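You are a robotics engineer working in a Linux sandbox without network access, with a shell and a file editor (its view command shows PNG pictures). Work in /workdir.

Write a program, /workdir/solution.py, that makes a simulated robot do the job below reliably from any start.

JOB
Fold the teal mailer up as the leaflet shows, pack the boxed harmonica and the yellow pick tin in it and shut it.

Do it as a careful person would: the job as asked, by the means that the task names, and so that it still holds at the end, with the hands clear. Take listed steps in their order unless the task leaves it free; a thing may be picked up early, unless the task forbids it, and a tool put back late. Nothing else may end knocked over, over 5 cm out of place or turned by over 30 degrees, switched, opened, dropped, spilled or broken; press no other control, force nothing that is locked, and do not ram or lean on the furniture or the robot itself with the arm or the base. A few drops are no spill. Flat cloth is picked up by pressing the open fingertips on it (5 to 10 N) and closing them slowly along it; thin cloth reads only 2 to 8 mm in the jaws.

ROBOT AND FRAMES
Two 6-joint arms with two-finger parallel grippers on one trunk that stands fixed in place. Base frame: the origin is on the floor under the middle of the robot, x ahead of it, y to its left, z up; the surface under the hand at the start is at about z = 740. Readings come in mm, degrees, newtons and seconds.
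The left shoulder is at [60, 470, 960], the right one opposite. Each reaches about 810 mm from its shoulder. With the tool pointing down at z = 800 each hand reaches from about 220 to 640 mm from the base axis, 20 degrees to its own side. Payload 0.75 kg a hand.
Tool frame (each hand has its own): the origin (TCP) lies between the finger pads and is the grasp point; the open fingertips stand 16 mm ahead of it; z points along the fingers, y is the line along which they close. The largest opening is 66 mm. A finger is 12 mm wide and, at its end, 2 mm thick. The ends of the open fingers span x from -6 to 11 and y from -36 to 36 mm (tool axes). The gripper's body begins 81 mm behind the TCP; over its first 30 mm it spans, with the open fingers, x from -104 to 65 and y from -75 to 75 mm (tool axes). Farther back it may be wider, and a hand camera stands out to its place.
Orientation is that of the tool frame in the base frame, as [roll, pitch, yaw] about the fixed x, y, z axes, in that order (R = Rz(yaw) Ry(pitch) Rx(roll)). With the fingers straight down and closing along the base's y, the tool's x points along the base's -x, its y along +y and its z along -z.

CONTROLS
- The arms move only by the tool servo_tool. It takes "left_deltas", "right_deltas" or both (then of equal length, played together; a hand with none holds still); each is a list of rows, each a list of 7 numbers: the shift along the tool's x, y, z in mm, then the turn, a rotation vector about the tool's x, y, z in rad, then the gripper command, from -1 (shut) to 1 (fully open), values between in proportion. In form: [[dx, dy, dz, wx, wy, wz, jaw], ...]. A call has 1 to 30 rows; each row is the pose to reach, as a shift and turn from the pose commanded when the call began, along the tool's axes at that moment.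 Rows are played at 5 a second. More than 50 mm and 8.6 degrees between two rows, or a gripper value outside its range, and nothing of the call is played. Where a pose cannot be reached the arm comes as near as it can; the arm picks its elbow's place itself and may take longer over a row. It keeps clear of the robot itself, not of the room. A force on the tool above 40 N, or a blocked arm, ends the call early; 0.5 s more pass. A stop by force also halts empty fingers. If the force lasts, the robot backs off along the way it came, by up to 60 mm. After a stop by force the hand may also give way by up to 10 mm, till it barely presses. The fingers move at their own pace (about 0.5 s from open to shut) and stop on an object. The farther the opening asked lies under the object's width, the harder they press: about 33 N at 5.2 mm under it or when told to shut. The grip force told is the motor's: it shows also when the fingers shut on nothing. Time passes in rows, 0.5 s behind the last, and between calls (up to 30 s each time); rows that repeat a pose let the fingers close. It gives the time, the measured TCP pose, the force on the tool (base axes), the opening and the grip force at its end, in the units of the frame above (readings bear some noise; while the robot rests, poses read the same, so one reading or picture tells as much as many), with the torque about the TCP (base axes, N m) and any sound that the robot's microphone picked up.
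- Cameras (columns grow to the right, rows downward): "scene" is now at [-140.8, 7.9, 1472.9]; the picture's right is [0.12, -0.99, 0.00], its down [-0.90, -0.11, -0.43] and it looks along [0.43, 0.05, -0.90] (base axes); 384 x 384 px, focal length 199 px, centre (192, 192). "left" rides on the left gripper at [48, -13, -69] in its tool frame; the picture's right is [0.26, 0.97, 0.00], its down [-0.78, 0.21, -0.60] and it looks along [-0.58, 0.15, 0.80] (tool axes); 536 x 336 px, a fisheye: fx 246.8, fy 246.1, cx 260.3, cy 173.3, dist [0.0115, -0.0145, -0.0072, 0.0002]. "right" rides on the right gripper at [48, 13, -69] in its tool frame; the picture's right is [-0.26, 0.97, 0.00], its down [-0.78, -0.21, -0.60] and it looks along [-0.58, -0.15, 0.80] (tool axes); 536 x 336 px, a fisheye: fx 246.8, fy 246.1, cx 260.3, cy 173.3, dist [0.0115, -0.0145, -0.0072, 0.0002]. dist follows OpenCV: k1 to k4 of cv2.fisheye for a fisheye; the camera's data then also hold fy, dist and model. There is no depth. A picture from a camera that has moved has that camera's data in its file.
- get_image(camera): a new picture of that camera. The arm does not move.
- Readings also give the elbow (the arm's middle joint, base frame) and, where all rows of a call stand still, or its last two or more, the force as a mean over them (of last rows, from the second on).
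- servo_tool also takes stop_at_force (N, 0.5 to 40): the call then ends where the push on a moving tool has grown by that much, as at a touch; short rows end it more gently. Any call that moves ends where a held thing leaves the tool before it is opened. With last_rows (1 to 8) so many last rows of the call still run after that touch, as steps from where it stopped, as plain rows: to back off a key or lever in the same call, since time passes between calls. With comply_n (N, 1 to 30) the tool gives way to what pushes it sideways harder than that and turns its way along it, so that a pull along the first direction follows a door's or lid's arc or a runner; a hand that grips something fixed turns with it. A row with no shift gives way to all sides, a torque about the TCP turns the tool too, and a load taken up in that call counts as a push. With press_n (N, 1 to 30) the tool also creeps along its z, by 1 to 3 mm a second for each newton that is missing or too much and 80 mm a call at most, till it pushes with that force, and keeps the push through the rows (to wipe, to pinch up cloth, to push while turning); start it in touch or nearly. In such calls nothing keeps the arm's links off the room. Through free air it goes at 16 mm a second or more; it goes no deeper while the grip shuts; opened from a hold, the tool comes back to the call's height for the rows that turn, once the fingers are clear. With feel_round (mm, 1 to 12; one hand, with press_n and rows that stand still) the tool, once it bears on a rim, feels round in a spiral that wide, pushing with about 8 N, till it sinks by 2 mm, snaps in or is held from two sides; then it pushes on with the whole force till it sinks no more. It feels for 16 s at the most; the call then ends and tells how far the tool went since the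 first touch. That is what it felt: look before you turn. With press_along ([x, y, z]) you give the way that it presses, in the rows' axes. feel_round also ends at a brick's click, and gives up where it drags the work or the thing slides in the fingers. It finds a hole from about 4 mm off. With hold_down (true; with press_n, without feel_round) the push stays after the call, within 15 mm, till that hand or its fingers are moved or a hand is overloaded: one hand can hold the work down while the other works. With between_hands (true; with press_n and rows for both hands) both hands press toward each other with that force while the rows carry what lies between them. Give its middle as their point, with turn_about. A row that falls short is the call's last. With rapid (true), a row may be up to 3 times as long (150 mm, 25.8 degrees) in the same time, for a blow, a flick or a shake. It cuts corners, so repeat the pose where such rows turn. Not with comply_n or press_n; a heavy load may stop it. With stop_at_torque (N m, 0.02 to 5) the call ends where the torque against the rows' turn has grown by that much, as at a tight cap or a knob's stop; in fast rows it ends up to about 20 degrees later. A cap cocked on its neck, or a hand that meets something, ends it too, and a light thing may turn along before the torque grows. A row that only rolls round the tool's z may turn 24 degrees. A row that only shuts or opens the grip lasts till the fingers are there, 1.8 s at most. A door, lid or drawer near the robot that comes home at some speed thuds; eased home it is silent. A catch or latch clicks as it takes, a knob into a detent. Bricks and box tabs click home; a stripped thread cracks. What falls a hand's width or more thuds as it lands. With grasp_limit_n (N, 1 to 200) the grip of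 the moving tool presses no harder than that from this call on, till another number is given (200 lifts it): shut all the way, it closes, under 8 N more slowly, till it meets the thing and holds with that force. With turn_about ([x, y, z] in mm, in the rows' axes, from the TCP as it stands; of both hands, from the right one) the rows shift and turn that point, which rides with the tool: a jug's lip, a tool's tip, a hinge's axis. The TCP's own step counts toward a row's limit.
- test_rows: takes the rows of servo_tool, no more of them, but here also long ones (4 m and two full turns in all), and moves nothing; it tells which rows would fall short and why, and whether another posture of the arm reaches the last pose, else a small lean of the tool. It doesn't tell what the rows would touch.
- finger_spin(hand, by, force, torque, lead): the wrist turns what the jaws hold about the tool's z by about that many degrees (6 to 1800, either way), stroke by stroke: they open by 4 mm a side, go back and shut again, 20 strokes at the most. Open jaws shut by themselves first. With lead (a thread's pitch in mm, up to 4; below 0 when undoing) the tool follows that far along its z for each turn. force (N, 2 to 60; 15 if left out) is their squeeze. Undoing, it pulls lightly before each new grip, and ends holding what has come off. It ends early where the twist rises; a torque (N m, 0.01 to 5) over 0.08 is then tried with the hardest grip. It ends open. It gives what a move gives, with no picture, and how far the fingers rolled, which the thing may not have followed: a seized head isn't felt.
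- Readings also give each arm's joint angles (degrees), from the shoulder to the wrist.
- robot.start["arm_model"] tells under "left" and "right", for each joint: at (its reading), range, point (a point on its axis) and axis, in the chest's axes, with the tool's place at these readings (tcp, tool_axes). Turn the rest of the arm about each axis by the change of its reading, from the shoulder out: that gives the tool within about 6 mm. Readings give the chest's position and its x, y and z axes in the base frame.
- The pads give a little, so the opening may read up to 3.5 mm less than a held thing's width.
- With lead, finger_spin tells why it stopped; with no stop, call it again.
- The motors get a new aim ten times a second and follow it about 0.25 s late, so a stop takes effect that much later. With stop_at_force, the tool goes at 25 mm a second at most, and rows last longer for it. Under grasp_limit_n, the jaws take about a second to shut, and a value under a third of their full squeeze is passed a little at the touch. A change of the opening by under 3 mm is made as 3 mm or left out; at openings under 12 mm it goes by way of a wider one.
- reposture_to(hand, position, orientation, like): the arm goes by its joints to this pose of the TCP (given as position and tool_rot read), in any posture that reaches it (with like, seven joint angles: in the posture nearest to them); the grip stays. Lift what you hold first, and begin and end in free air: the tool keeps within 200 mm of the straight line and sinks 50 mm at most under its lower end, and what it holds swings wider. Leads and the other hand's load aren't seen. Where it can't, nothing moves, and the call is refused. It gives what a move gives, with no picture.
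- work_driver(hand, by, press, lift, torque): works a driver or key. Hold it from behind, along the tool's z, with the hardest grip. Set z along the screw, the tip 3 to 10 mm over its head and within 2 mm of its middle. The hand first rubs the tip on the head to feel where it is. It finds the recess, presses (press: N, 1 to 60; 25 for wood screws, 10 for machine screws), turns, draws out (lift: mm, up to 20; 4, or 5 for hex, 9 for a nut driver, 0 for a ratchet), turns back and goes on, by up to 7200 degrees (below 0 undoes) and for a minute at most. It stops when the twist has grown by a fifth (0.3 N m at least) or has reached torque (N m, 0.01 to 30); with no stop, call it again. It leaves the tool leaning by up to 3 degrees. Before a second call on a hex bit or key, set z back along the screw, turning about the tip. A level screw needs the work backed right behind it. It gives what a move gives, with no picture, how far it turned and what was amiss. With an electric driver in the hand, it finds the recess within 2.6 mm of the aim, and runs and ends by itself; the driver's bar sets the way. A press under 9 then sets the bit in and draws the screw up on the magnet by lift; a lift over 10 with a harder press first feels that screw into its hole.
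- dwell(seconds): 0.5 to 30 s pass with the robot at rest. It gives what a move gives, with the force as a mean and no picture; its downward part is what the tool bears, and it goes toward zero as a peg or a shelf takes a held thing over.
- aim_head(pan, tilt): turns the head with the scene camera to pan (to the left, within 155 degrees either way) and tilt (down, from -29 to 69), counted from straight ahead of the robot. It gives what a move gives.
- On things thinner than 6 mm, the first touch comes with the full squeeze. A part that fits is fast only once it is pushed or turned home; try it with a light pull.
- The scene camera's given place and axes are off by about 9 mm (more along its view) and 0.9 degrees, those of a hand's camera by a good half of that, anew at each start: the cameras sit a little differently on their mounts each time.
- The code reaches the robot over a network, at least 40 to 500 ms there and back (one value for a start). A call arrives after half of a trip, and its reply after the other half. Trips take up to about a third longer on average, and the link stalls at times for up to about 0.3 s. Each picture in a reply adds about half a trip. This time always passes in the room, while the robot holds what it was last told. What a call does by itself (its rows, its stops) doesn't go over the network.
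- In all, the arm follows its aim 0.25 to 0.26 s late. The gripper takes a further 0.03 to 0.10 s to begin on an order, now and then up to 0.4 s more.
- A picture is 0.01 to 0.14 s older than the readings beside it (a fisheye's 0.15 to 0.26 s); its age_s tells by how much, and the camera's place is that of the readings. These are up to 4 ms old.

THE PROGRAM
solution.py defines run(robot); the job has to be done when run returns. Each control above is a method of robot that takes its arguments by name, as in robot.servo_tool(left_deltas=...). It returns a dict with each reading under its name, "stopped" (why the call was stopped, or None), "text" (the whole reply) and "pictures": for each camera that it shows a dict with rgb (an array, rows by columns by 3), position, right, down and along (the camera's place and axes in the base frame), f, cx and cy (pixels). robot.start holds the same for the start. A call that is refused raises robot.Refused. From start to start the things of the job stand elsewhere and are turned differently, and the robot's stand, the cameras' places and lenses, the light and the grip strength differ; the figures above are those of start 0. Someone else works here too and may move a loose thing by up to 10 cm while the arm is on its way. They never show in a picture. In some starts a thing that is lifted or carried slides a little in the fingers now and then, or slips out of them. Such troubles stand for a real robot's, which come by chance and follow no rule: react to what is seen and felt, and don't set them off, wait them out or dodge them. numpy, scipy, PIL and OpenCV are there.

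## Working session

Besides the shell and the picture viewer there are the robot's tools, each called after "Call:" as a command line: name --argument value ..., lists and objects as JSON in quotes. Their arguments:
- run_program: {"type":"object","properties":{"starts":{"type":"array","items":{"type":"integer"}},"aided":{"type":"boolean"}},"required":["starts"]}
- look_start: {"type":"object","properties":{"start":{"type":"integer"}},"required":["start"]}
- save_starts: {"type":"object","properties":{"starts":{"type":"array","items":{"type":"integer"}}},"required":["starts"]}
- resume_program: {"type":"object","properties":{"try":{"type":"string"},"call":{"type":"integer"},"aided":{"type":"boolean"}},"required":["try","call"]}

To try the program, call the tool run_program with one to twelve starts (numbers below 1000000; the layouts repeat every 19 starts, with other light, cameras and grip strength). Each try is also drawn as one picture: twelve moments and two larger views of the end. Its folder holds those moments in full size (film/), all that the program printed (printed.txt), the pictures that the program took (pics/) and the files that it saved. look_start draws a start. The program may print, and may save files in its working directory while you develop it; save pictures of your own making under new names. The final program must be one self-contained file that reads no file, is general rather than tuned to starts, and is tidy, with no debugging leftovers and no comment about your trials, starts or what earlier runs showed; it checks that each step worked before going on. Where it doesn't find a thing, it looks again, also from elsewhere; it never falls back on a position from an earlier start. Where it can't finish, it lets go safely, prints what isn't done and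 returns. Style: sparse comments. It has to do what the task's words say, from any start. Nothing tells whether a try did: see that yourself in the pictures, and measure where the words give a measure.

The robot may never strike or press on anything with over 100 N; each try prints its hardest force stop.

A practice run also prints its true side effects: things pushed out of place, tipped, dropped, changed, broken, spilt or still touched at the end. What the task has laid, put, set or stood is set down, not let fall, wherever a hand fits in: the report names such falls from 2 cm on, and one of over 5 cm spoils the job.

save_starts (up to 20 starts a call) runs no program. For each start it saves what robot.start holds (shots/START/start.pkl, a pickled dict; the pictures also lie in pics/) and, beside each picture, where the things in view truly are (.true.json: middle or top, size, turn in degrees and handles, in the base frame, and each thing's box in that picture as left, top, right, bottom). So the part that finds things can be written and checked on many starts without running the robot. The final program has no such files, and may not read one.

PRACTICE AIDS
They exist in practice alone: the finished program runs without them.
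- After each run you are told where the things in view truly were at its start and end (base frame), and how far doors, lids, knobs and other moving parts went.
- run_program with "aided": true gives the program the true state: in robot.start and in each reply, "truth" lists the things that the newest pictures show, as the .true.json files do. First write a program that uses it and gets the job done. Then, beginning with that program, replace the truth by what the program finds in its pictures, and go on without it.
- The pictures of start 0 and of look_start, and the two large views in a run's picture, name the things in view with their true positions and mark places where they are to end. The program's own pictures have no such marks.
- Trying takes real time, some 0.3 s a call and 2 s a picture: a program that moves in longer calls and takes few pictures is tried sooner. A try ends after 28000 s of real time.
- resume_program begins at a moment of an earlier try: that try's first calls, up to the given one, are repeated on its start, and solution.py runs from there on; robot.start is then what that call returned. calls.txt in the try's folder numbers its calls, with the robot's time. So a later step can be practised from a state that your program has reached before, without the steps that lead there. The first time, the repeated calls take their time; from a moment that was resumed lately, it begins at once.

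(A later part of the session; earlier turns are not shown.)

```bash
cd /workdir && cat dev/p3.py
```

```text
# Looking and holding

ASIDE = -20, 160, 140
GRIPS = {'front': ((-53.5, 20, 38), lean(32, 0, -90)), 'side': ((-28, 84.8, 44), lean(0, -25, -180))}


def at(b, a, p, R, gap=SHUT, finger=0, push=(0, 0, 0), frame=None):
    """A pose on the mailer, given as for the left hand; finger picks one fingertip in place of their middle."""
    (G, t), M = frame or b.box.base(), np.diag([1., a.side, 1])
    return Pose(t + G @ M @ (p - R[:, 1] * finger * gap / 2), G @ M @ R @ M, gap, G @ M @ push)


def parked(a):
    return Pose(np.array([330, 290 * a.side, 980.]), lean(30 * a.side, 0, -90 * a.side))


def hover(b, a, w):
    """Goes near the work and makes sure from there that the mailer has not been moved."""
    b.swing({a: w}, hold=2)
    see(b, [a], far=0)


def inspect(b, a, p, *changed):
    """Looks from near by, and from farther off as well if a panel isn't where it was thought to be."""
    thought, w = b.box, at(b, a, p, lean(30, 0, -90), OPEN)
    b.swing({a: w}, hold=2)
    views = see(b, [a], *changed)
    if any(abs(b.box.fold[name] - thought.fold[name]) > 10 for name in changed):
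        b.swing({a: parked(a)}, hold=2)
        b.box = thought
        b.box = best_fit(b, [*views, b.view(a)], changed, 16)
        b.swing({a: w})


def release(b):
    if b.holder:
        a, w, b.holder = b.holder, b.anchor, None
        b.go(a, w, hold=1)
        b.go(a, w.but(gap=30), hold=1)
        b.go(a, w.but(gap=30).back(70), step=15)


def survey(b, *changed):
    release(b)
    b.swing({a: parked(a) for a in b.arms}, hold=2)
    see(b, b.arms, *changed)


def pin(b, a, p, leans):
    """Presses the card onto the table with the open fingertips, in the first lean that the arm takes with ease."""
    def pose():
        return max((at(b, a, (*p, 4), lean(*k), OPEN) for k in leans), key=lambda w: min(a.ease(w, w.back(60)), 8))
    hover(b, a, pose().back(60))
    w = pose()
    b.reach(a, w.back(10), 2.5)
    b.go(a, w, w.but(push=-16 * Z), step=4)


def unpin(b, a):
    w = a.goal.but(push=0 * Z)
    b.go(a, w, w.back(8), w.back(60), step=15)
    b.swing({a: parked(a)})


def grasp(b, a, wall):
    def pose():
        return at(b, a, GRIPS[wall][0] - 36 * cos(b.box.fold['front']) * X, GRIPS[wall][1], 34)
    survey(b)
    hover(b, a, pose().back(70))
    w = pose()
    b.reach(a, w.back(36))
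    b.reach(a, w, 1.6, step=8)
    b.go(a, w.but(gap=SHUT), hold=3)
    check(1 < a.width < 12, f'the {wall} wall is not in the jaws')
    b.holder, b.held, b.anchor = a, wall, w.but(gap=SHUT)
    b.box.at[:2] -= 36 * cos(b.box.fold['front']) * b.box.base()[0][:2, 0]
    b.box.fold['front'] = 90


def take(b, a, wall, to):
    """Holds the mailer by a wall, slides it to where the other hand can work on it and presses it down."""
    if (b.holder, b.held) == (a, wall):
        b.swing({b.other(a): parked(b.other(a))}, hold=0)
    else:
        grasp(b, a, wall)
    route = []
    for place in np.linspace(b.box.at, to, 5):
        G = rot(Z, place[2] - b.box.at[2])
        route.append(Pose(np.r_[place[:2], TABLE] + G @ (b.anchor.p - b.box.base()[1]), G @ b.anchor.R, SHUT))
    b.go(a, *route, step=8, turn=3, hold=1)
    check(norm(a.error()) < 6.8, f'the {wall} wall has slid in the jaws')
    b.settle(a)
    b.anchor, b.box.at = route[-1], np.array(to, float)
    b.go(a, b.anchor.but(push=-7 * Z), hold=1)
    check(a.width > 1, f'the {wall} wall has slipped out of the jaws')


# The front and back walls

def glide(b, routes):
    """Slides fingertips over the table. One that sticks would dig in ever harder, so it backs up and goes on higher."""
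    lift = dict.fromkeys(routes, 0)
    for poses in stages(routes, 10, 8):
        for _ in range(4):
            b.follow({a: [w.moved(lift[a] * Z)] for a, w in zip(routes, poses)}, step=5, turn=2)
            stuck = [a for a in routes if norm(a.error()[:2]) > 7]
            if not stuck:
                break
            for a in stuck:
                b.go(a, a.goal.but(p=a.pose().p))
                lift[a] += 1.2
        lift = {a: max(up - .3, 0) for a, up in lift.items()}


def drag(b, goal):
    """Slides the flat blank by two fingertips in the notches between its back ears and its wings."""
    def notch(a, y, z, push=0):
        def pose(k, y, z):
            return at(b, a, (118, y, z + 3), lean(*k, -90), push=-push * Z)
        leans = [(out, ahead) for out in range(15, 56, 10) for ahead in range(0, -31, -10)]
        return pose(max(leans, key=lambda k: min(a.ease(pose(k, 95, 0), pose(k, 125, 40)), 25) + .4 * k[1]
                        - .02 * abs(k[0] - 30)), y, z)

    def both(*route, **options):
        b.follow({a: [notch(a, *k) for k in route] for a in b.arms}, **options)
    b.swing({a: notch(a, 125, 40) for a in b.arms}, hold=2)
    see(b, b.arms)
    both((125, 40), (112, 7), hold=1)
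    for a in b.arms:
        b.settle(a, 2)
    both((110, 0), (110, 0, 1.2), step=4)
    routes = {a: [] for a in b.arms}
    for b.box.at in np.linspace(b.box.at, goal, 5):
        for a in b.arms:
            routes[a].append(notch(a, 90, 0, 1.2))
    glide(b, routes)
    both((100, 0), (106, 8), (125, 40), step=15)


def lay_askew(b, within):
    """Turns the blank so that one hand pushes straight at its front edge and the other at a back ear; gives both."""
    s = math.copysign(1, b.box.at[2])
    goal, play = np.array([348, -20 * s, 47 * s]), np.array([8, 8, 3])
    for more in range(5):
        if norm((goal - b.box.at) * [1, 1, 2.5]) < within + more:
            return b.arms[::-int(s)]
        drag(b, goal + np.clip(goal - b.box.at, -play, play))
        survey(b)
    raise Trouble('the blank does not follow the fingers')


def about(b, a, crease, out, R):
    """Poses of the outer fingertip at some radius and angle round a crease that lies on the table."""
    finger = np.sign(out @ R[:, 1])
    toe = 4.85 * abs(R[2, 0]) + max(0, -2.2 * finger * R[2, 1])

    def tip(r, deg, gap=OPEN, shift=0):
        return at(b, a, np.r_[crease, toe] + r * (out * cos(deg) + Z * sin(deg)) + shift, R, gap, finger)
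    return tip


def feel_edge(b, a, tip, r):
    """Taps along the table until the fingertip meets the card, and sets it down just short of there."""
    def tap(r, floor):
        w = tip(r, 0, shift=floor * Z)
        b.go(a, tip(r + 5, 0, shift=(floor + 6) * Z), w.moved(5 * Z), w, w.but(push=-3.5 * Z), step=3, hold=1)
        note('tap', r, np.round(a.error(), 1))  #D
        return a.error()
    b.reach(a, tip(r + 14, 0).moved(6 * Z))
    floor = tap(r + 9, 0)[2]
    for edge in range(r + 5, r - 7, -2):
        off = tap(edge, floor)
        if off[2] > 1 or norm(off) > 4:
            break
    for back in (2, 3, 4, 5):
        if tap(edge + back, floor)[2] < .9:
            break


def pry(b, a, name, tip, r, enough):
    """Bends a flat panel off the table by the friction of a fingertip on its cut edge."""
    inward, reach = tip(r - 1, 0).p - tip(r, 0).p, tip(r, 0).p - shoulder(a.side)
    askew = math.degrees(math.atan2(np.cross(inward, reach)[2], inward @ reach))
    # The arm is stiff along its reach, and only a push near that line keeps the finger from skidding.
    push = 14 * rot(Z, np.clip(.65 * askew, -20, 20)) @ inward
    hover(b, a, tip(r + 14, 0).moved(45 * Z))
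    for depth in (4, 4, 6, 3, 5, 4, None):
        if b.box.fold[name] > enough:
            return
        check(depth, f'the {name} panel does not come off the table')
        feel_edge(b, a, tip, r)
        shift = a.pose().p - tip(r + depth, 0).p
        w = tip(r, 0, shift=shift)
        b.go(a, w.but(push=6.5 * inward - 3.5 * Z), step=1.5, hold=1)
        b.go(a, w.but(push=push - 3 * Z))
        b.go(a, *[tip(r, deg, shift=shift).but(push=push) for deg in (0, 0, 0, *range(1, 9), *range(10, 31, 2))])
        b.go(a, tip(r, 30), tip(r + 14, 30), tip(r + 14, 0).moved(45 * Z), hold=2)
        see(b, [a], name, far=8)
        print('pried', name, round(b.box.fold[name]))  #D


def raise_front(b):
    b.loose.update({'front': (0, 120), 'left front ear': (-24, 4), 'right front ear': (-24, 4)})
    if b.box.fold['front'] < 78:
        a, o = lay_askew(b, 12)
        pin(b, o, (24, -3), [(0, 20, 0), (0, 10, 0), (10, 10, 0)])
        tip = about(b, a, (-53.5, 30), -X, rot(Y, -12) @ lean(35, 0, -90))
        pry(b, a, 'front', tip, 61, 6)
        now = min(b.box.fold['front'], 68)
        under = min(61 * sin(now) - 1, 16) * np.array([.32, 0, -1])

        def scoop(deg):
            """The fingertip goes along with the panel's edge, which would jam if it had to slide."""
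            push = np.interp(deg, [now, 50], [5, 2]) * (tip(60, deg).p - tip(61, deg).p)
            return tip(61, deg, shift=under).but(push=push)

        def press(deg):
            return tip(50, deg - 5, 24, 40 * Y)
        b.reach(a, tip(61, now, shift=under - 8 * X + 2 * Z))
        b.go(a, tip(61, now, shift=under), *map(scoop, np.linspace(now, 70, 24)), step=4)
        b.go(a, tip(49, 76, 44, 25 * Y), *map(press, range(95, 156, 5)), step=4, hold=26)
        b.go(a, *map(press, range(145, 74, -10)), step=6, hold=1)
        b.go(a, press(75).moved(30 * Z), press(75).back(90))
        b.box.fold.update({'front': 87, 'left front ear': -14, 'right front ear': -14})
        unpin(b, o)
        survey(b, 'front')
        check(b.box.fold['front'] > 78, 'the front wall does not stay up')
    b.loose['front'] = 70, 115


def raise_back(b):
    """Pries up one of the back wall's ears and swings the wall up by it."""
    a, o = lay_askew(b, 20)[::-1] if b.box.fold['back'] < 10 else b.arms[::1 if b.box.at[2] > 0 else -1]
    ear, z = a.name + ' back ear', -np.array([sin(35), cos(35), 0])
    flat = np.array([np.cross(Z, z), Z, z]).T
    b.loose.update({'back': (0, 110), ear: (-30, 60), o.name + ' back ear': (-21, 4)})

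    def grip(wall, deg, gap=SHUT, finger=0):
        return at(b, a, (88, 110, CARD + finger * CARD), flat, gap, finger,
                  frame=b.box.panel(ear, {'back': wall, ear: deg}))

    def swung(wall):
        return grip(wall, np.interp(wall, [0, 45, 90, 120, 155], [50, 35, 0, -20, -35]))

    def bend(now, to):
        check(1 < a.width < 12, 'the back ear is not in the jaws')
        start, route = b.box.at, []
        for wall in np.linspace(now, 90, 10)[1:]:
            b.box.at = start + ([385, 16 - 16 * a.side, 0] - start) * max(wall - 20, 0) / 70
            route.append(swung(wall))
        b.go(a, *route, step=8, turn=3)
        b.go(a, *[swung(wall).but(push=-5 * Z) for wall in np.linspace(105, to, 4)], turn=2.5, hold=26)
        b.go(a, *[swung(wall).but(push=-3 * Z) for wall in range(140, 89, -10)], grip(90, 10), turn=3, hold=2)
        b.go(a, grip(90, 10, 30), hold=2)
        b.go(a, grip(90, 10, 30).back(25), grip(90, 10, 30).back(35).moved(60 * Z))
        b.box.fold.update({'back': 84, ear: 3, o.name + ' back ear': -8})
        survey(b, 'back', ear)
    if b.box.fold['back'] < 35:
        pin(b, o, (70, 50), [(20, 0, -90), (28, -5, -90), (36, -10, -90), (44, -15, -90)])
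        tip = about(b, a, (86, 84.8), Y, rot(X, 50) @ flat)
        pry(b, a, ear, tip, 49, 12)
        b.go(a, tip(56, 1).moved(4 * Z))
        b.go(a, tip(56, 1), tip(41, 1), tip(37, 12), tip(35, 30), grip(0, 50, OPEN, -1), step=3)
        b.go(a, grip(0, 50, 8, -1), step=4)
        b.go(a, grip(0, 50), hold=3)
        unpin(b, o)
        bend(0, 151)
    for to in (152, 155):
        if b.box.fold['back'] < 82:
            w = grip(b.box.fold['back'], b.box.fold[ear], 40)
            b.swing({a: w.back(60)}, hold=0)
            b.reach(a, w.back(36))
            b.go(a, w, w.but(gap=SHUT), step=10, hold=3)
            bend(b.box.fold['back'], to)
    check(b.box.fold['back'] > 72, 'the back wall does not stay up')
    b.loose['back'] = 55, 112


# The ears and the side walls

def fold_ear(b, a, wall, to):
    """Sweeps an ear far into the mailer, from where it springs back to about square."""
    e, behind = (1, 30) if wall == 'back' else (-1, 18)

    def tip(deg, force=0, r=38):
        along, normal = np.array([-e * sin(deg), cos(deg), 0]), np.array([e * cos(deg), sin(deg), 0])
        crease, k = [e * (53.5 + 22 * cos(b.box.fold[wall])), 84.8, 24], np.clip((50 - deg) / 70, 0, 1)
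        R = lean(44 + 11 * k, -27 + 25 * k, -184) if wall == 'back' else lean(45, -3, -175)
        return at(b, a, crease + r * along + 6.5 * normal, R, push=-force * normal)
    now = b.box.fold[f'{a.name} {wall} ear'] - behind
    b.swing({a: tip(now, r=65).moved(55 * Z)}, hold=0)
    b.go(a, tip(now, r=65), tip(now), step=12)
    b.go(a, *[tip(deg, max(deg, 0) / 60) for deg in np.linspace(now, to, 16)], step=6, hold=1)
    b.insist(a)
    b.go(a, *[tip(deg, (deg - 80) / 30) for deg in np.linspace(to, 80, 5)], tip(70), step=8)
    b.go(a, tip(70).back(30), tip(70).back(40).moved(50 * Z))
    b.box.fold[f'{a.name} {wall} ear'] = 87


def fold_ears(b, a):
    take(b, b.other(a), 'front', (388, 15, -14 * a.side))
    ears = {wall: f'{a.name} {wall} ear' for wall in ('back', 'front')}
    b.loose.update(dict.fromkeys(ears.values(), (-25, 115)))
    for more in (0, 6, 12, None):
        inspect(b, a, (0, 115, 110), 'back', *ears.values())
        open_ears = [wall for wall, ear in ears.items() if b.box.fold[ear] < 78]
        if not open_ears:
            break
        check(more is not None, 'an ear does not stay in')
        for wall in open_ears:
            fold_ear(b, a, wall, {'back': 152, 'front': 138}[wall] + more)
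    b.loose.update(dict.fromkeys(ears.values(), (60, 112)))


def right_back(b, a, to):
    """Pushes the back wall upright by the lid's wing."""
    def tip(wall, off=0):
        G, t = b.box.panel(a.name + ' wing', {'back': wall})
        return at(b, a, 0 * Z, lean(45, 22, 0)).but(p=t + G @ [172, 105 * a.side, -6 - off])
    now = b.box.fold['back']
    b.swing({a: tip(now, 14).back(70)}, hold=0)
    b.reach(a, tip(now, 14))
    b.go(a, tip(to), step=5, hold=2)
    b.go(a, tip(now, 10), tip(now, 10).back(60))
    b.box.fold['back'] = 85


def raise_side(b, a):
    """The holding hand tips the mailer, so that a finger of the other gets under the side flap and can bend it up."""
    def under(y, z, gap=46):
        return at(b, a, (-15, y, z), lean(50, 10, 0), gap, 1)
    o, w, (G, t) = b.holder, b.anchor, b.box.base()
    tilt, pivot = rot(G[:, 0], 10.5 * a.side), t - 88 * a.side * G[:, 1]
    b.swing({a: under(240, 50, OPEN)}, hold=0)
    b.go(o, w, Pose(pivot + tilt @ (w.p - pivot) + 4 * Z, tilt @ w.R, SHUT), hold=1)
    b.reach(a, under(236, 11, OPEN))
    b.go(a, under(195, 11, OPEN), step=8)
    b.follow({a: [under(194, 20, OPEN), under(189, 35, OPEN)], o: [w, w.but(push=-8 * Z)]}, step=6, hold=1)
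    b.go(a, under(170, 66, 56), under(140, 89), under(103, 98), under(80, 98), under(62, 91), step=6, hold=2)
    b.go(a, under(90, 100), under(140, 92), under(185, 75), step=10)
    b.go(a, under(200, 130))
    b.box.fold.update({a.name + ' outer': 46, a.name + ' top': 12})


def over_side(b, a, z, gap=SHUT, force=0):
< truncated lines 349-418 >
...id's flaps

def fold_tuck(b):
    """Bends the tuck flap, and with it the lid backward, which makes room for packing."""
    a = b.left

    def grip(lid, tuck, gap=SHUT):
        return at(b, a, (0, 54, 30), lean(65, 0, 90), gap, frame=b.box.upright('tuck', lid=lid, tuck=tuck))
    take(b, b.right, 'front', (380, 0, -10))
    b.loose.update(lid=(-30, 25), tuck=(-10, 100))
    inspect(b, a, ASIDE, 'lid', 'tuck')
    for back in (-38, -44):
        lid, tuck = b.box.fold['lid'], b.box.fold['tuck']
        if tuck > 45 and lid < -7:
            break
        w = grip(lid, tuck, 40)
        b.swing({a: w.back(60)}, hold=0)
        b.reach(a, w.back(30))
        b.go(a, w, step=12)
        b.go(a, w.but(gap=SHUT), hold=3)
        check(1 < a.width < 12, 'the tuck flap is not in the jaws')
        b.go(a, grip(-20, max(tuck, 20)), grip(back, 55), grip(back, 80), grip(back, 108), turn=3.5, hold=12)
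        b.go(a, grip(back + 5, 85), grip(-22, 60), turn=4, hold=1)
        b.go(a, grip(-22, 60, 24), hold=2)
        b.go(a, grip(-22, 60, 24).back(60), step=15)
        b.box.fold.update(lid=-15, tuck=56)
        inspect(b, a, ASIDE, 'lid', 'tuck')
    check(b.box.fold['tuck'] > 45, 'the tuck flap does not stay bent')
    b.loose.update(lid=(-26, 10), tuck=(40, 76))


def turn_wing(b, a):
    """Pinches the wing and turns it about its crease as far as the wrist goes."""
    def grip(deg, gap=SHUT):
        G = rot(Z, deg)
        return at(b, a, [0, 77, 58] + 37 * G @ Y, G @ lean(36, 0, -90), gap, frame=b.box.upright('lid'))
    now = b.box.fold[a.name + ' wing']
    b.swing({a: grip(now, 40).back(70)}, hold=0)
    b.reach(a, grip(now, 40).back(36))
    b.go(a, grip(now, 40), step=12)
    b.go(a, grip(now), hold=3)
    check(1 < a.width < 12, 'the wing is not in the jaws')
    b.go(a, *map(grip, np.linspace(now, 85, 8)), turn=4, hold=1)
    b.go(a, *map(grip, np.linspace(85, 51, 4)), hold=1)
    b.go(a, grip(51, 24), hold=2)
    b.go(a, grip(51, 24).back(55), step=15)
    b.box.fold[a.name + ' wing'] = 44


def press_wing(b, a):
    """The front finger sweeps the wing round while the rear one backs the lid."""
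    def tip(deg):
        x, y = [0, 77] + 38 * np.array([-sin(deg), cos(deg)]) + 3 * np.array([cos(deg), sin(deg)])
        rear = np.interp(deg, [115, 145, 162], [9, 5, 1])
        return at(b, a, (x, y, 58), lean(55, 0, -90), rear - x, -1, frame=b.box.upright('lid'))
    now = b.box.fold[a.name + ' wing'] - 20
    b.swing({a: tip(now).back(45)})
    b.settle(a, 2)
    b.go(a, tip(now), step=12)
    b.go(a, *map(tip, np.linspace(now, 162, 14)), step=5, hold=27)
    b.go(a, *map(tip, range(150, 69, -10)), step=8)
    b.go(a, tip(70).back(60))
    b.box.fold[a.name + ' wing'] = 94


def fold_wing(b, a):
    take(b, b.other(a), 'front' if a is b.left else 'side', (380, 0, -10 * a.side))
    wing = a.name + ' wing'
    b.loose[wing] = -15, 115
    inspect(b, a, ASIDE, wing)
    if b.box.fold[wing] < 28:
        turn_wing(b, a)
        inspect(b, a, ASIDE, wing)
        check(b.box.fold[wing] > 28, 'the wing does not stay bent')
    if b.box.fold[wing] < 87:
        press_wing(b, a)
        inspect(b, a, ASIDE, wing)
        check(b.box.fold[wing] > 87, 'the wing does not stay in')
    b.loose[wing] = 50, 112


# Packing and shutting

def set_out(b):
    """Leaves the mailer where both hands reach into it and round it."""
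    goal = np.array([305, -32, -30])
    for more in range(5):
        if norm((goal - b.box.at) * [1, 1, 2.5]) < 12 + 3 * more and not b.holder:
            return
        take(b, b.left, 'side', goal)
        survey(b)
    raise Trouble('the mailer does not stay where it is put')


def above(a, spot, height):
    return Pose(np.r_[spot[:2], TABLE + height], lean(5 * a.side, 0, -90 * a.side))


def find(b, thing):
    """The nearer hand, the thing's place (x, y, yaw) and that hand's view of it from above."""
    def glimpses():
        yield b.first_view
        for a in b.arms:
            for x, y in ((330, 290), (400, 380), (260, 200)):
                b.swing({a: above(a, (x, y * a.side), 230)}, hold=2)
                yield b.view(a)
            b.swing({a: parked(a)}, hold=0)
        yield b.view()
    for view in glimpses():
        score, spot = locate(thing, view, (185, -470), (560, 520))
        note('glimpse', round(score, 2), spot)  #D
        a = b.left if spot[1] > b.box.at[1] else b.right
        for _ in range(3 * (score > .35)):
            b.swing({a: above(a, spot, 150)}, hold=2)
            view, guess = b.view(a), spot
            score, spot = locate(thing, view, guess[:2] - 140, guess[:2] + 140)
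            note('hover', round(score, 2), spot)  #D
            if score < .5:
                break
            if norm((spot - guess)[:2]) < 25:
                return a, spot, view
    raise Trouble(f'the {thing.name} is not to be seen')


def clearance(box, w):
    """How far the hand keeps from the edges of the card."""
    (G, t), parts = box.frames(), hand_parts(w.gap)[:, None]
    P = (turned(G[EDGE_PANEL], EDGE_POINT) + t[EDGE_PANEL] - w.p) @ w.R
    return np.maximum(parts.min(2) - P, P - parts.max(2)).max(2).min()


def pick(b, a, thing, spot, view, spin):
    """Grips the thing by two of its sides, with the hand spun clear of the mailer and of all else on the table."""
    def merit(w):
        P = np.array([(x, y, 0) for x in (-25, 0, 25) for y in (-80, -60, 60, 80)]
                     + [(x, y, 0) for x in (60, 80) for y in (-30, 0, 30)]) @ w.R.T + w.p
        bare = sample(np.maximum(view.warm, 1 - view.known), view.pixels(P)).sum()
        room = min(clearance(b.box, w.back(up)) for up in (0, 30, 60, 90))
        return min(a.ease(w, w.back(180)), 10) + bare + min(room, 15) - angle(w.R, tool(spin)) / 60

    def pose(turn):
        return Pose(np.r_[spot[:2], TABLE + 5], tool(turn + spot[2] * (thing is HARMONICA)))
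    turn = max(range(0, 360, 180 if thing is HARMONICA else 15), key=lambda turn: merit(pose(turn)))
    b.swing({a: pose(turn).back(180)}, hold=0)
    b.swing({a: pose(turn).back(50)}, hold=2)
    guess, (score, spot) = spot, locate(thing, b.view(a), spot[:2] - 40, spot[:2] + 40)
    note('close', round(score, 2), spot, 'turn', turn, 'room', round(clearance(b.box, pose(turn))))  #D
    spot[2] = guess[2] + (spot[2] - guess[2] + 90) % 180 - 90
    check(score > .5 and norm((spot - guess)[:2]) < 20, f'the {thing.name} has been moved')
    b.reach(a, pose(turn).back(28), 1.6)
    b.reach(a, pose(turn), 1.6, step=10)
    b.go(a, pose(turn).but(gap=SHUT), hold=4, grasp_limit_n=16)


def reach_in(b, a, start, work, end):
    """Takes the fingers down into the mailer, slowly through the places (x, y, z, downward force) and out again."""
    def tips(x, y, z, force=0):
        return at(b, a, (x, y, z), lean(0, -12, -180), 24, push=-force * Z)
    b.swing({a: tips(-48, 0, 150)}, hold=0)
    b.go(a, tips(-32, 0, 88), tips(*start), step=14)
    b.go(a, *[tips(*place) for place in work], step=7, hold=3)
    b.go(a, tips(*end), tips(-32, 0, 88), tips(-48, 0, 150), step=14)


def nudge(b, a):
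    """Pushes the harmonica against the back wall, which leaves room for the tin."""
    reach_in(b, a, (-16, 0, 40), [(-10, 0, 15), (11, 0, 15)], (-10, 0, 20))


def shove(b, a, thing, now, to):
    """Slides a thing in the mailer by pressing on its top."""
    start, top = np.clip(now - [5, 0], [-20, -36], [12, 36]), 2 * CARD + thing.height
    end = np.clip(start + to - now, [-20, -36], [13, 36])
    reach_in(b, a, (*start, top + 12), [(*start, top), (*start, top, 4), (*end, top, 4)], (*end, top + 12))


def put_in(b, a, thing, spot, view):
    """Carries the thing low over the table, lifts it over the side wall and sets it down before the leaning lid."""
    if thing is HARMONICA:
        spin, way = -90, [(-15, 190, 32, 10), (-28, 160, 90, 24), (-24, 0, 85, 24), (3, 0, 50, 24), (20, 0, 22, 24),
                          (23, 0, 13, 22)]
    else:
        spin, way = -180, [(28, 185, 30, 0), (-12, 135, 80, 8), (-24, 0, 78, 8), (-19, 0, 40, 3), (-17, 0, 8, 0)]
    pick(b, a, thing, spot, view, b.box.at[2] + a.side * spin)
    check(abs(a.width - thing.width) < 6, f'the {thing.name} is not in the jaws')
    source, b.lifted = a.goal, (a, thing)
    short = max(190 - a.side * b.box.local(source.p)[1], 0)
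    route = [source.back(25), source.back(25).moved(short * a.side * b.box.base()[0][:, 1]),
             *(at(b, a, p, lean(0, -tilt, spin)) for *p, tilt in way)]

    def holds():
        check(a.width > 10, f'the {thing.name} has slipped out of the jaws')
    try:
        b.go(a, *route[:2], step=10, hold=1)
        holds()
        b.swing({a: route[2]}, hold=0)
        holds()
        now = best_fit(b, [b.view(b.other(a))], (), 16)
        check(norm(now.at - b.box.at) < 9, 'the mailer has been moved')
        b.go(a, route[3])
        b.reach(a, route[4], 1.6)
        holds()
        b.go(a, *route[5:], step=8, hold=1)
    except Trouble:
        if a.width > 10:
            put_back(b, a, route, source)
        raise
    b.go(a, route[-1].but(gap=thing.width + 8), hold=3, grasp_limit_n=200)
    way_out = [*route[-2:3:-1], route[4].but(p=at(b, a, (-48, 0, 110), route[4].R).p)]
    b.go(a, *[w.but(gap=thing.width + 8) for w in way_out], step=10)
    if thing is HARMONICA:
        nudge(b, a)


def put_back(b, a, route, source):
    a.aim, a.goal = a.q, a.pose().but(gap=SHUT)
    passed = np.argmin([norm(w.p - a.goal.p) for w in route])
    for w in route[max(passed - 1, 0)::-1]:
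        b.swing({a: w})
    b.go(a, source.back(3), step=8, hold=2)


def lies_inside(b, a, thing):
    """Looks into the mailer from over its lid, and moves the thing if it is in the way of the flaps or of the tin."""
    for last in (False, False, False, True):
        b.swing({a: at(b, a, (-45, 20, 225), lean(0, -10, -90), OPEN)}, hold=2)
        view = see(b, [a, b.other(a)])[0]
        score, spot = locate(thing, view, b.box.at[:2] - 70, b.box.at[:2] + 70, TABLE + 2 * CARD)
        x, y = now = b.box.local(np.r_[spot[:2], TABLE])[:2] * [1, a.side]
        note('inside', thing.name, round(score, 2), round(x), round(y), round(spot[2] - b.box.at[2]))  #D
        inside = score > .3 and abs(x) < 45 and abs(y) < 70
        if last or not inside:
            break
        if thing is HARMONICA and (x < 13 or abs(y) > 17):
            shove(b, a, thing, now, (max(x, 20), 0))
        elif thing is HARMONICA and x < 23:
            nudge(b, a)
        elif thing is TIN and (x < -23 or abs(y) > 45):
            shove(b, a, thing, now, (-15, 0))
        else:
            break
    b.swing({a: parked(a)})
    return inside


def pack(b, thing):
    set_out(b)
    if b.lifted[1] is not thing or not lies_inside(b, *b.lifted):
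        a, spot, view = find(b, thing)
        put_in(b, a, thing, spot, view)
        check(lies_inside(b, a, thing), f'the {thing.name} is not in the mailer')


def shut_lid(b):
    """One hand backs the mailer; the other steers the tuck flap in behind the front wall and presses the lid down."""
    a, o, R = b.left, b.right, lean(14, -20, -90)

    def on_lid(lid, short=0):
        return [53.5, 12, 62.6] + (103.9 - short) * rot(Y, -lid) @ Z

    def steer(lid, tuck):
        """The front fingertip on the tuck flap and the rear one, where it can reach, on the lid."""
        out, across = rot(Y, -lid) @ X, rot(Y, -lid - tuck) @ Z
        front = on_lid(lid) + 40 * across + CARD * np.cross(Y, across)
        gap = ((on_lid(lid) - front) @ out + CARD) / (R[:, 1] @ out)
        return at(b, a, front, R, np.clip(gap, 24, OPEN), -1, np.clip(lid / 50, 0, 1) * np.array([1, 0, -1.5]))

    def press(lid, ahead=4, force=2):
        """The rear fingertip on the lid, with the front one lifted clear of the wall."""
        return at(b, a, on_lid(lid, 51) + CARD * rot(Y, -lid) @ X, lean(14, ahead, -90), OPEN, 1, -force * Z)

    def stop(x, y, z):
        return at(b, o, (x, y, z), lean(0, 54, 0), 56)
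    b.loose.update(lid=(-26, 96), tuck=(40, 125))
    survey(b, 'left wing', 'right wing')
    for arm in b.arms:
        if b.box.fold[arm.name + ' wing'] < 84 and b.box.fold['lid'] < 15:
            fold_wing(b, arm)
    set_out(b)
    b.swing({o: stop(100, 60, 100)}, hold=0)
    b.reach(o, stop(74, 0, 48))
    b.go(o, stop(54, 0, 42), step=5, hold=2)
    inspect(b, a, ASIDE, 'lid', 'tuck')
    lid, tuck, ahead = b.box.fold['lid'], b.box.fold['tuck'], b.box.base()[0][:, 0]
    b.swing({a: steer(lid, tuck).back(40)}, hold=0)
    b.reach(a, steer(lid, tuck).back(10), 1.6)
    lag = 0 * Z
    for k in ((lid + 3, tuck + 4), (8, 68), (22, 82), (33, 96), (40, 106), (45, 112), (50, 116), (55, 116), (60, 114),
              (64, 111)):
        backed = o.pose().p
        b.go(a, steer(*k).moved(lag), step=5, hold=1)
        lag = np.clip(.5 * lag - .5 * a.error(), -6, 6)
        b.box.at += ahead * (ahead @ (o.pose().p - backed))
    b.go(a, press(64, -8), press(67, 0), step=4)
    b.go(a, *map(press, (72, 80, 88)), press(90, force=8), step=4, hold=4)
    b.box.fold.update(lid=90, tuck=90)
    b.go(a, press(88, force=0), press(88, force=0).back(70))
    b.go(o, stop(76, 0, 52), stop(100, 60, 100))
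    survey(b, 'lid')
    check(b.box.fold['lid'] > 85, 'the lid does not stay shut')


def retreat(b):
    """Lets go, draws each hand back along its fingers and lifts it."""
    b.holder = None
    for a in b.arms:
        w = a.pose().but(gap=min(a.width + 22, OPEN))
        a.aim, a.goal = a.q, w
        with suppress(Trouble):
            b.go(a, w, hold=2, grasp_limit_n=200)
        for back, up in ((18, 0), (16, 6), (8, 20), (0, 25)):
            w = a.goal.back(back).moved(up * Z)
            with suppress(Trouble):
                b.swing({a: w if a.ease(w) > 0 else a.goal.moved(18 * Z)}, hold=0)
    for a in b.arms:
        with suppress(Trouble):
            b.swing({a: parked(a)})


def plan(b):
    return [('find the mailer', calibrate), ('raise the front wall', raise_front), ('raise the back wall', raise_back),
            *[(f'fold the {a.name} ears in', fold_ears, a) for a in b.arms],
            *[(f'raise, roll and lock the {a.name} side wall', lock_side, a) for a in b.arms[::-1]],
            ('bend the tuck flap', fold_tuck), *[(f'bend the {a.name} wing', fold_wing, a) for a in b.arms],
            *[(f'pack the {thing.name}', pack, thing) for thing in (HARMONICA, TIN)], ('shut the lid', shut_lid)]


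def attempt(b, what, step, *arguments):
    for again in range(6):
        try:
            if again and b.box:
                survey(b, *b.loose)
            step(b, *arguments)
            return True
        except Trouble as why:
            print(f'Trying to {what}: {why}')
            retreat(b)
    return False


def run(robot):
    b = Bot(robot)
    steps = plan(b)
    for i, step in enumerate(steps):
        if not attempt(b, *step):
            print('Not done:', '; '.join(what for what, *_ in steps[i:]))
            return
    print('The mailer is folded, packed and shut.')
```

```bash
cd /workdir && cat runs/077_start50/printed.txt | head -50; sed -n '540,600p' runs/077_start50/calls.txt; ls runs/077_start50/pics | tail -80
```

```text
Trying to shut the lid: stopped in row 3 (left hand): the force on the tool passed its limit at 40 N (the readings are from after the stop); the commanded pose is now the measured one
Trying to shut the lid: the side wall is not in the jaws
Trying to shut the lid: the side wall is not in the jaws
Trying to shut the lid: the side wall is not in the jaws
Trying to shut the lid: a path is out of reach
Trying to shut the lid: a pose is out of reach
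Not done: shut the lid
540 1220.0 s servo_tool
541 1222.0 s servo_tool
542 1223.1 s servo_tool
543 1224.1 s servo_tool
544 1225.2 s servo_tool
545 1227.0 s servo_tool
546 1228.4 s servo_tool
547 1229.4 s servo_tool
548 1230.4 s servo_tool
549 1231.6 s servo_tool
550 1232.8 s servo_tool
551 1234.3 s servo_tool
552 1235.3 s servo_tool
553 1236.3 s servo_tool
554 1237.6 s servo_tool
555 1238.8 s servo_tool
556 1243.4 s servo_tool
557 1245.2 s servo_tool
558 1246.7 s servo_tool
559 1247.0 s get_image
560 1247.5 s get_image
561 1251.1 s servo_tool
562 1251.4 s get_image
563 1251.9 s get_image
564 1254.2 s servo_tool
565 1254.5 s get_image
566 1255.0 s get_image
567 1260.4 s servo_tool
568 1260.8 s get_image
569 1262.4 s servo_tool
570 1263.4 s servo_tool
571 1264.4 s servo_tool
572 1265.4 s servo_tool
573 1267.4 s servo_tool
574 1268.5 s servo_tool
575 1269.6 s servo_tool
576 1270.6 s servo_tool
577 1272.4 s servo_tool
578 1273.8 s servo_tool
579 1274.9 s servo_tool
580 1275.9 s servo_tool
581 1276.9 s servo_tool
582 1277.9 s servo_tool
583 1279.3 s servo_tool
584 1280.3 s servo_tool
585 1281.4 s servo_tool
586 1282.6 s servo_tool
587 1283.8 s servo_tool
588 1289.1 s servo_tool
589 1291.1 s servo_tool
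590 1292.5 s servo_tool
591 1292.8 s get_image
592 1293.3 s get_image
593 1297.0 s servo_tool
594 1297.3 s get_image
595 1297.8 s get_image
596 1300.2 s servo_tool
597 1300.5 s get_image
598 1301.0 s get_image
599 1307.0 s servo_tool
600 1307.3 s get_image
535_left.json
535_left.png
544_right.json
544_right.png
545_left.json
545_left.png
548_left.json
548_left.png
549_right.json
549_right.png
558_left.json
558_left.png
585_left.json
585_left.png
586_right.json
586_right.png
588_left.json
588_left.png
589_right.json
589_right.png
592_left.json
592_left.png
593_right.json
593_right.png
595_left.json
595_left.png
618_left.json
618_left.png
619_right.json
619_right.png
621_left.json
621_left.png
622_right.json
622_right.png
624_left.json
624_left.png
625_right.json
625_right.png
627_left.json
627_left.png
651_left.json
651_left.png
652_right.json
652_right.png
654_left.json
654_left.png
655_right.json
655_right.png
657_left.json
657_left.png
658_right.json
658_right.png
660_left.json
660_left.png
683_left.json
683_left.png
684_right.json
684_right.png
687_left.json
687_left.png
688_right.json
688_right.png
690_left.json
690_left.png
691_right.json
691_right.png
693_left.json
693_left.png
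711_left.json
711_left.png
712_right.json
712_right.png
714_left.json
714_left.png
715_right.json
715_right.png
717_left.json
717_left.png
718_right.json
718_right.png
```

```bash
cd /workdir && cat dev/p1.py
```

```text
"""Folds the teal mailer, packs the harmonica and the pick tin in it and shuts it.

Lengths are in mm and angles in degrees. The mailer's frame lies in the middle of its base, with x toward the lid.
"""
import math
import re
from collections import namedtuple
from contextlib import suppress

import cv2
import numpy as np
from scipy.ndimage import map_coordinates
from scipy.optimize import least_squares
from scipy.spatial.transform import Rotation

X, Y, Z = np.eye(3)
SIDE = {'left': 1, 'right': -1}
TABLE = 740.0
OPEN, SHUT = 66.0, 0.0


class Trouble(Exception):
    """A move did not work out."""


def check(good, otherwise):
    if not good:
        raise Trouble(otherwise)


# Geometry

def sin(deg):
    return math.sin(math.radians(deg))


def cos(deg):
    return math.cos(math.radians(deg))


def norm(v):
    return np.linalg.norm(v, axis=-1)


def rodr(v):
    return cv2.Rodrigues(np.asarray(v, float))[0]


def rot(axis, deg):
    return rodr(np.asarray(axis, float) / norm(axis) * math.radians(deg))


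def rpy(angles):
    return Rotation.from_euler('xyz', angles, degrees=True).as_matrix()


def rotvec(R):
    return Rotation.from_matrix(R).as_rotvec()


def angle(Ra, Rb):
    return math.degrees(norm(rotvec(Ra.T @ Rb)))


def yawed(degrees):
    return Rotation.from_rotvec(np.outer(degrees, Z), degrees=True).as_matrix()


def tool(spin):
    return rot(Z, spin) @ np.diag([-1.0, 1.0, -1.0])


def lean(out, ahead, spin):
    """The left tool's axes: spun about its length, its top leant toward the lid and then to its own side."""
    return rot(X, -out) @ rot(Y, ahead) @ tool(spin)


class Pose(namedtuple('Pose', 'p R gap push', defaults=(OPEN, np.zeros(3)))):
    """The point between the fingertips, the tool's axes, the opening and the force put on the work."""

    def but(self, **changes):
        return self._replace(**changes)

    def moved(self, shift):
        return self._replace(p=self.p + shift)

    def back(self, distance):
        return self.moved(-distance * self.R[:, 2])

    def toward(self, other, steps):
        turn = rotvec(self.R.T @ other.R)
        return [Pose(self.p + t * (other.p - self.p), self.R @ rodr(t * turn), self.gap + t * (other.gap - self.gap),
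                     self.push + t * (other.push - self.push)) for t in np.arange(1, steps + 1) / steps]


# The arms

TIP = np.array([3.6, 0, 15.7])
WRIST_AXES = np.array([[0, 0, 1.0], [0, 1, 0], [-1, 0, 0]])
LOW, HIGH = np.array([-170, -100, 22, -171, 4, -172]), np.array([170, 68, 176, 171, 123, 172])
STIFFNESS = np.array([1.3, 3.5, 4.4, .75, 2.0, .2])
SLACK = np.array([[.32, .85, .45, .14, .11, .22], [.32, .5, .55, .25, .11, .3]])


def shoulder(side):
    return np.array([60, 470 * side, 960.0])


def forward(side, q):
    """The TCP, its axes, the elbow and the wrist."""
    upper = rot(Z, -side * q[0]) @ rot(Y, q[1])
    lower = upper @ rot(Y, q[2] - 90)
    elbow = shoulder(side) + upper @ [59.55, 0, 300]
    wrist = elbow + 300 * lower[:, 0]
    R = lower @ rot(X, -side * q[3]) @ rot(Y, q[4]) @ rot(X, -side * q[5]) @ WRIST_AXES
    return wrist + 199.7 * R[:, 2], R, elbow, wrist


def inverse(side, p, R):
    w = p - 199.7 * R[:, 2] - shoulder(side)
    upper, crook = math.hypot(59.55, 300), math.atan2(59.55, 300)
    bend = (w @ w - upper ** 2 - 300 ** 2) / (2 * upper * 300)
    if abs(bend) > 1:
        return None
    bend = math.acos(bend)
    lift = math.atan2(norm(w[:2]), w[2]) - math.atan2(300 * math.sin(bend), upper + 300 * math.cos(bend))
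    yaw, q1, q2 = np.degrees([math.atan2(w[1], w[0]), lift - crook, bend + crook])
    M = (rot(Z, yaw) @ rot(Y, q1 + q2 - 90)).T @ R @ WRIST_AXES.T
    q3, q4, q5 = np.degrees([math.atan2(M[1, 0], -M[2, 0]), math.acos(np.clip(M[0, 0], -1, 1)),
                             math.atan2(M[0, 1], M[0, 2])])
    return np.array([-side * yaw, q1, q2, -side * q3, q4, -side * q5])


def hand_parts(gap):
    """Corners of the hand's convex parts, in the tool's axes from between the fingertips."""
    def block(xs, ys, zs):
        return [(x, y, -z) for x in xs for y in ys for z in zs]
    parts = [block((-19, 14), (-75, 75), (96, 122)), block((-108, -24), (-23, 23), (113, 171)),
             block((32, 62), (-26, 26), (80, 108)), block((-31, 26), (-33, 33), (122, 330))]
    finger = [((-5, 5), (0, 2), 0), ((-20, 13), (4, 20), 40), ((-24, 16), (5, 36), 52),
              ((-26, 17), (7, 42), 75), ((-28, 18), (8, 44), 97)]
    for side in (1, -1):
        cuts = [block(xs, [side * (gap / 2 + y) for y in ys], [z]) for xs, ys, z in finger]
        parts += [p + q for p, q in zip(cuts, cuts[1:])]
    return np.array(parts, float)


def camera_of(pic):
    return np.array(pic['position'], float), np.array([pic['right'], pic['down'], pic['along']], float).T


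def nominal_mount(side):
    right, along = np.array([.256 * side, .9667, 0]), np.array([-.5768, .1528 * side, .8025])
    right /= norm(right)
    along -= right * (along @ right)
    along /= norm(along)
    return np.array([48, -13 * side, -69.]), np.array([right, np.cross(along, right), along]).T


class Arm:
    """One arm, with the offsets of its joints and a model of their softness and friction."""

    def __init__(self, name, start):
        self.name, self.side = name, SIDE[name]
        self.offsets, self.shift = np.zeros(6), np.zeros(3)
        p, angles = np.array(start[name + '_position'], float), np.array(start[name + '_tool_rot'])
        c, C = camera_of(start['pictures'][name])
        self.told_mount = (c - p) @ rpy(angles), rpy(angles).T @ C
        self.mount = nominal_mount(self.side)
        self.read(start)
        self.aim, self.way, self.slack, self.unsure = self.q, np.ones(6), SLACK.copy(), False
        self.wish = self.q + self.give(self.q, 0 * Z)
        self.command = Pose(forward(self.side, self.wish)[0], rpy(90 * np.round(angles / 90)))
        self.goal = self.pose()

    def read(self, reply):
        q = inverse(self.side, np.array(reply[self.name + '_position']), rpy(reply[self.name + '_tool_rot']))
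        self.q = np.delete(reply[self.name + '_joint angles'], 2) if q is None else q
        self.width = reply[self.name + '_grip_width']

    def pose(self, q=None):
        p, R = forward(self.side, (self.q if q is None else q) + self.offsets)[:2]
        return Pose(p + self.shift + R @ TIP, R, self.width)

    def camera(self, q):
        w = self.pose(q)
        return w.p + w.R @ (self.mount[0] - TIP), w.R @ self.mount[1]

    def error(self):
        return self.pose().p - self.goal.p

    def joints(self, w):
        q = inverse(self.side, w.p - w.R @ TIP - self.shift, w.R)
        if q is not None and ((LOW < q - self.offsets) & (q - self.offsets < HIGH)).all():
            return q - self.offsets
        return None

    def ease(self, *poses):
        """How many degrees the joints keep from their limits over these poses."""
        Q = [self.joints(w) for w in poses]
        if any(q is None for q in Q):
            return -99
        return min(np.minimum(q - LOW, (HIGH - q) * [1, 3, 1, 1, 1, 1]).min() for q in Q)

    def carry(self, q, p, gap):
        """Keeps the wrist joints of q and brings the fingertips as near to p as the arm can."""
        for _ in range(3):
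            now = self.pose(q).p
            J = np.array([self.pose(q + e).p - now for e in np.eye(6)[:3]])
            q = np.clip(q + np.r_[np.linalg.solve(J @ J.T + .3 * np.eye(3), J @ (p - now)), 0, 0, 0], LOW, HIGH)
        return q, self.pose(q).but(gap=gap)

    def give(self, q, push):
        """How far the soft joints yield to the arm's weight and to a push on the work."""
        def work(q):
            p, R, elbow, wrist = forward(self.side, q)
            return 3 * p[2] + 4.5 * wrist[2] + 4 * elbow[2] + push @ (p + R @ TIP)
        return (np.array([work(q + .01 * e) for e in np.eye(6)]) - work(q)) / math.radians(10) / STIFFNESS

    def order(self, q, gap):
        return Pose(*forward(self.side, q)[:2], gap)

    def friction(self):
        return np.where(self.way > 0, self.slack[1], -self.slack[0])

    def lead(self, q, w):
        """The command that brings the joints to q against their give and friction."""
        self.aim, self.goal = q, w
        wish = q + self.give(q, w.push)
        moves = abs(wish - self.wish) > .03
        self.way = np.where(moves, np.sign(wish - self.wish), self.way)
        self.wish = np.where(moves, wish, self.wish)
        return self.order(wish + self.friction(), w.gap)

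    def relax(self):
        """After a stop the robot commands each arm to just bear its own weight."""
        q = self.q + self.give(self.q, 0 * Z) + (self.slack[1] - self.slack[0]) / 2
        self.command, self.unsure = self.order(q, self.command.gap), True

    def learn(self, gain):
        """Adapts the friction, or after a stop the command itself, to where the arm came to rest in free air."""
        if self.unsure or norm(self.error()) > 7:
            self.command = self.order(self.wish + self.friction() + self.q - self.aim, self.command.gap)
            self.unsure = False
            return
        k = (self.way > 0).astype(int), np.arange(6)
        lag = np.clip((self.aim - self.q) * self.way, -.6, .6)
        self.slack[k] = np.clip(self.slack[k] + gain * lag, SLACK[k] - .4, SLACK[k] + .5)


def spaced(last, rows):
    """Fills in rows wherever a step is longer than the robot takes."""
    filled = []
    for row in rows:
        n = math.ceil(max(max(norm(w.p - u.p) / 46, angle(u.R, w.R) / 8.2, 1) for u, w in zip(last, row)))
        filled += zip(*[u.toward(w, n) for u, w in zip(last, row)])
        last = row
    return filled


def stages(routes, step, turn):
    """Cuts the arms' routes into rows of poses that lie at most a step and a turn apart."""
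    last, rows = [a.goal for a in routes], []
    for legs in zip(*routes.values()):
        n = max(max(norm(w.p - u.p) / step, angle(u.R, w.R) / turn, norm(w.push - u.push) / 4, 1)
                for u, w in zip(last, legs))
        rows += zip(*[u.toward(w, math.ceil(n - 1e-6)) for u, w in zip(last, legs)])
        last = legs
    return rows


class Bot:
    """Both arms, and what is known of the mailer and of the hold on it."""

    def __init__(self, robot):
        self.robot = robot
        self.arms = self.left, self.right = [Arm(name, robot.start) for name in SIDE]
        self.box, self.loose, self.first_view = None, {}, None
        self.holder, self.held, self.anchor = None, None, None
        self.clicks, self.lifted = 0, (None, None)

    def other(self, a):
        return self.right if a is self.left else self.left

    def call(self, name, **options):
        try:
            return getattr(self.robot, name)(**options)
        except self.robot.Refused as why:
            for a in self.arms:
                a.relax()
            raise Trouble(str(why))

    def play(self, paths, **options):
        """paths: for each arm, rows of joint angles with the pose that they stand for."""
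        rows = list(zip(*[[a.lead(q, w) for q, w in path] for a, path in paths.items()]))
        while rows:
            rows = spaced([a.command for a in paths], rows)
            for a, column in zip(paths, zip(*rows[:30])):
                u, a.command = a.command, column[-1]
                options[a.name + '_deltas'] = [
                    np.r_[(w.p - u.p) @ u.R, rotvec(u.R.T @ w.R), np.clip(w.gap / 33 - 1, -1, 1)].tolist()
                    for w in column]
            reply = self.call('servo_tool', **options)
            self.clicks += reply['text'].count('click')
            for a in self.arms:
                a.read(reply)
            stop = reply['stopped']
            if not stop:
                rows = rows[30:]
                continue
            for a in self.arms:
                a.relax()
            row = re.search(r'row (\d+)', stop)
            # Card that slides off a finger counts as a lost grip; the jaws' opening tells a real one.
            if not row or 'left the tool' not in stop:
                raise Trouble(stop)
            rows = rows[max(1, int(row[1]) - 1):]

    def swing(self, targets, hold=1):
        """Moves through free air: the fingertips on a straight line, the wrist joint by joint."""
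        ends = {a: a.joints(w) for a, w in targets.items()}
        if any(q is None for q in ends.values()):
            raise Trouble('a pose is out of reach')
        n = math.ceil(max(max(norm(w.p - a.goal.p) / 30, abs(ends[a] - a.aim)[3:].sum() / 7, 1)
                          for a, w in targets.items()))
        paths = {}
        for a, w in targets.items():
            line = zip(np.linspace(a.aim, ends[a], n + 1), np.linspace(a.pose(a.aim).p, w.p, n + 1))
            path = [a.carry(q, p, w.gap) for q, p in line]
            paths[a] = path[1:] + path[-1:] * hold
        self.play(paths)
        if hold:
            for a in targets:
                a.learn(.25)

    def follow(self, routes, step=25, turn=5, hold=0, **options):
        """routes: for each arm, an equal number of poses to pass on straight lines."""
        columns = zip(*stages(routes, step, turn))
        paths = {a: [(a.joints(w), w) for w in column] for a, column in zip(routes, columns)}
        if any(q is None for path in paths.values() for q, _ in path):
            raise Trouble('a path is out of reach')
        self.play({a: path + path[-1:] * hold for a, path in paths.items()}, **options)

    def go(self, a, *route, **options):
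        self.follow({a: route}, **options)

    def settle(self, a, within=1.6):
        for _ in range(3):
            if norm(a.error()) < within:
                break
            a.learn(.5)
            a.way = np.where(abs(a.aim - a.q) > .12, np.sign(a.aim - a.q), a.way)
            self.play({a: [(a.aim, a.goal)]})

    def reach(self, a, w, within=2, **options):
        self.go(a, w, hold=1, **options)
        self.settle(a, within)

    def insist(self, a):
        """Pushes on as hard as it takes to bring the fingertips to their goal."""
        way = a.goal.push / norm(a.goal.push)
        soft = (a.pose(a.aim + a.give(a.aim, way) - a.give(a.aim, 0 * Z)).p - a.pose(a.aim).p) @ way
        for _ in range(3):
            more = np.clip(-.8 * a.error() @ way / soft, -1, 2.5)
            self.go(a, a.goal.but(push=a.goal.push + more * way), hold=6)

    def picture(self, a):
        """A picture of the hand's camera, with the joint angles at which it was taken."""
        pic = self.call('get_image', camera=a.name)['pictures'][a.name]
        c, C = camera_of(pic)
        R = Rotation.from_matrix(C @ a.told_mount[1].T).as_matrix()
        q = inverse(a.side, c - R @ a.told_mount[0], R)
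        return dict(pic, q=a.q if q is None else q)

    def view(self, a=None):
        """The view of a hand's camera, or else of the head's."""
        pic = self.picture(a) if a else self.call('get_image', camera='scene')['pictures']['scene']
        return View(pic, *(a.camera(pic['q']) if a else camera_of(pic)), [arm.pose() for arm in self.arms])
```

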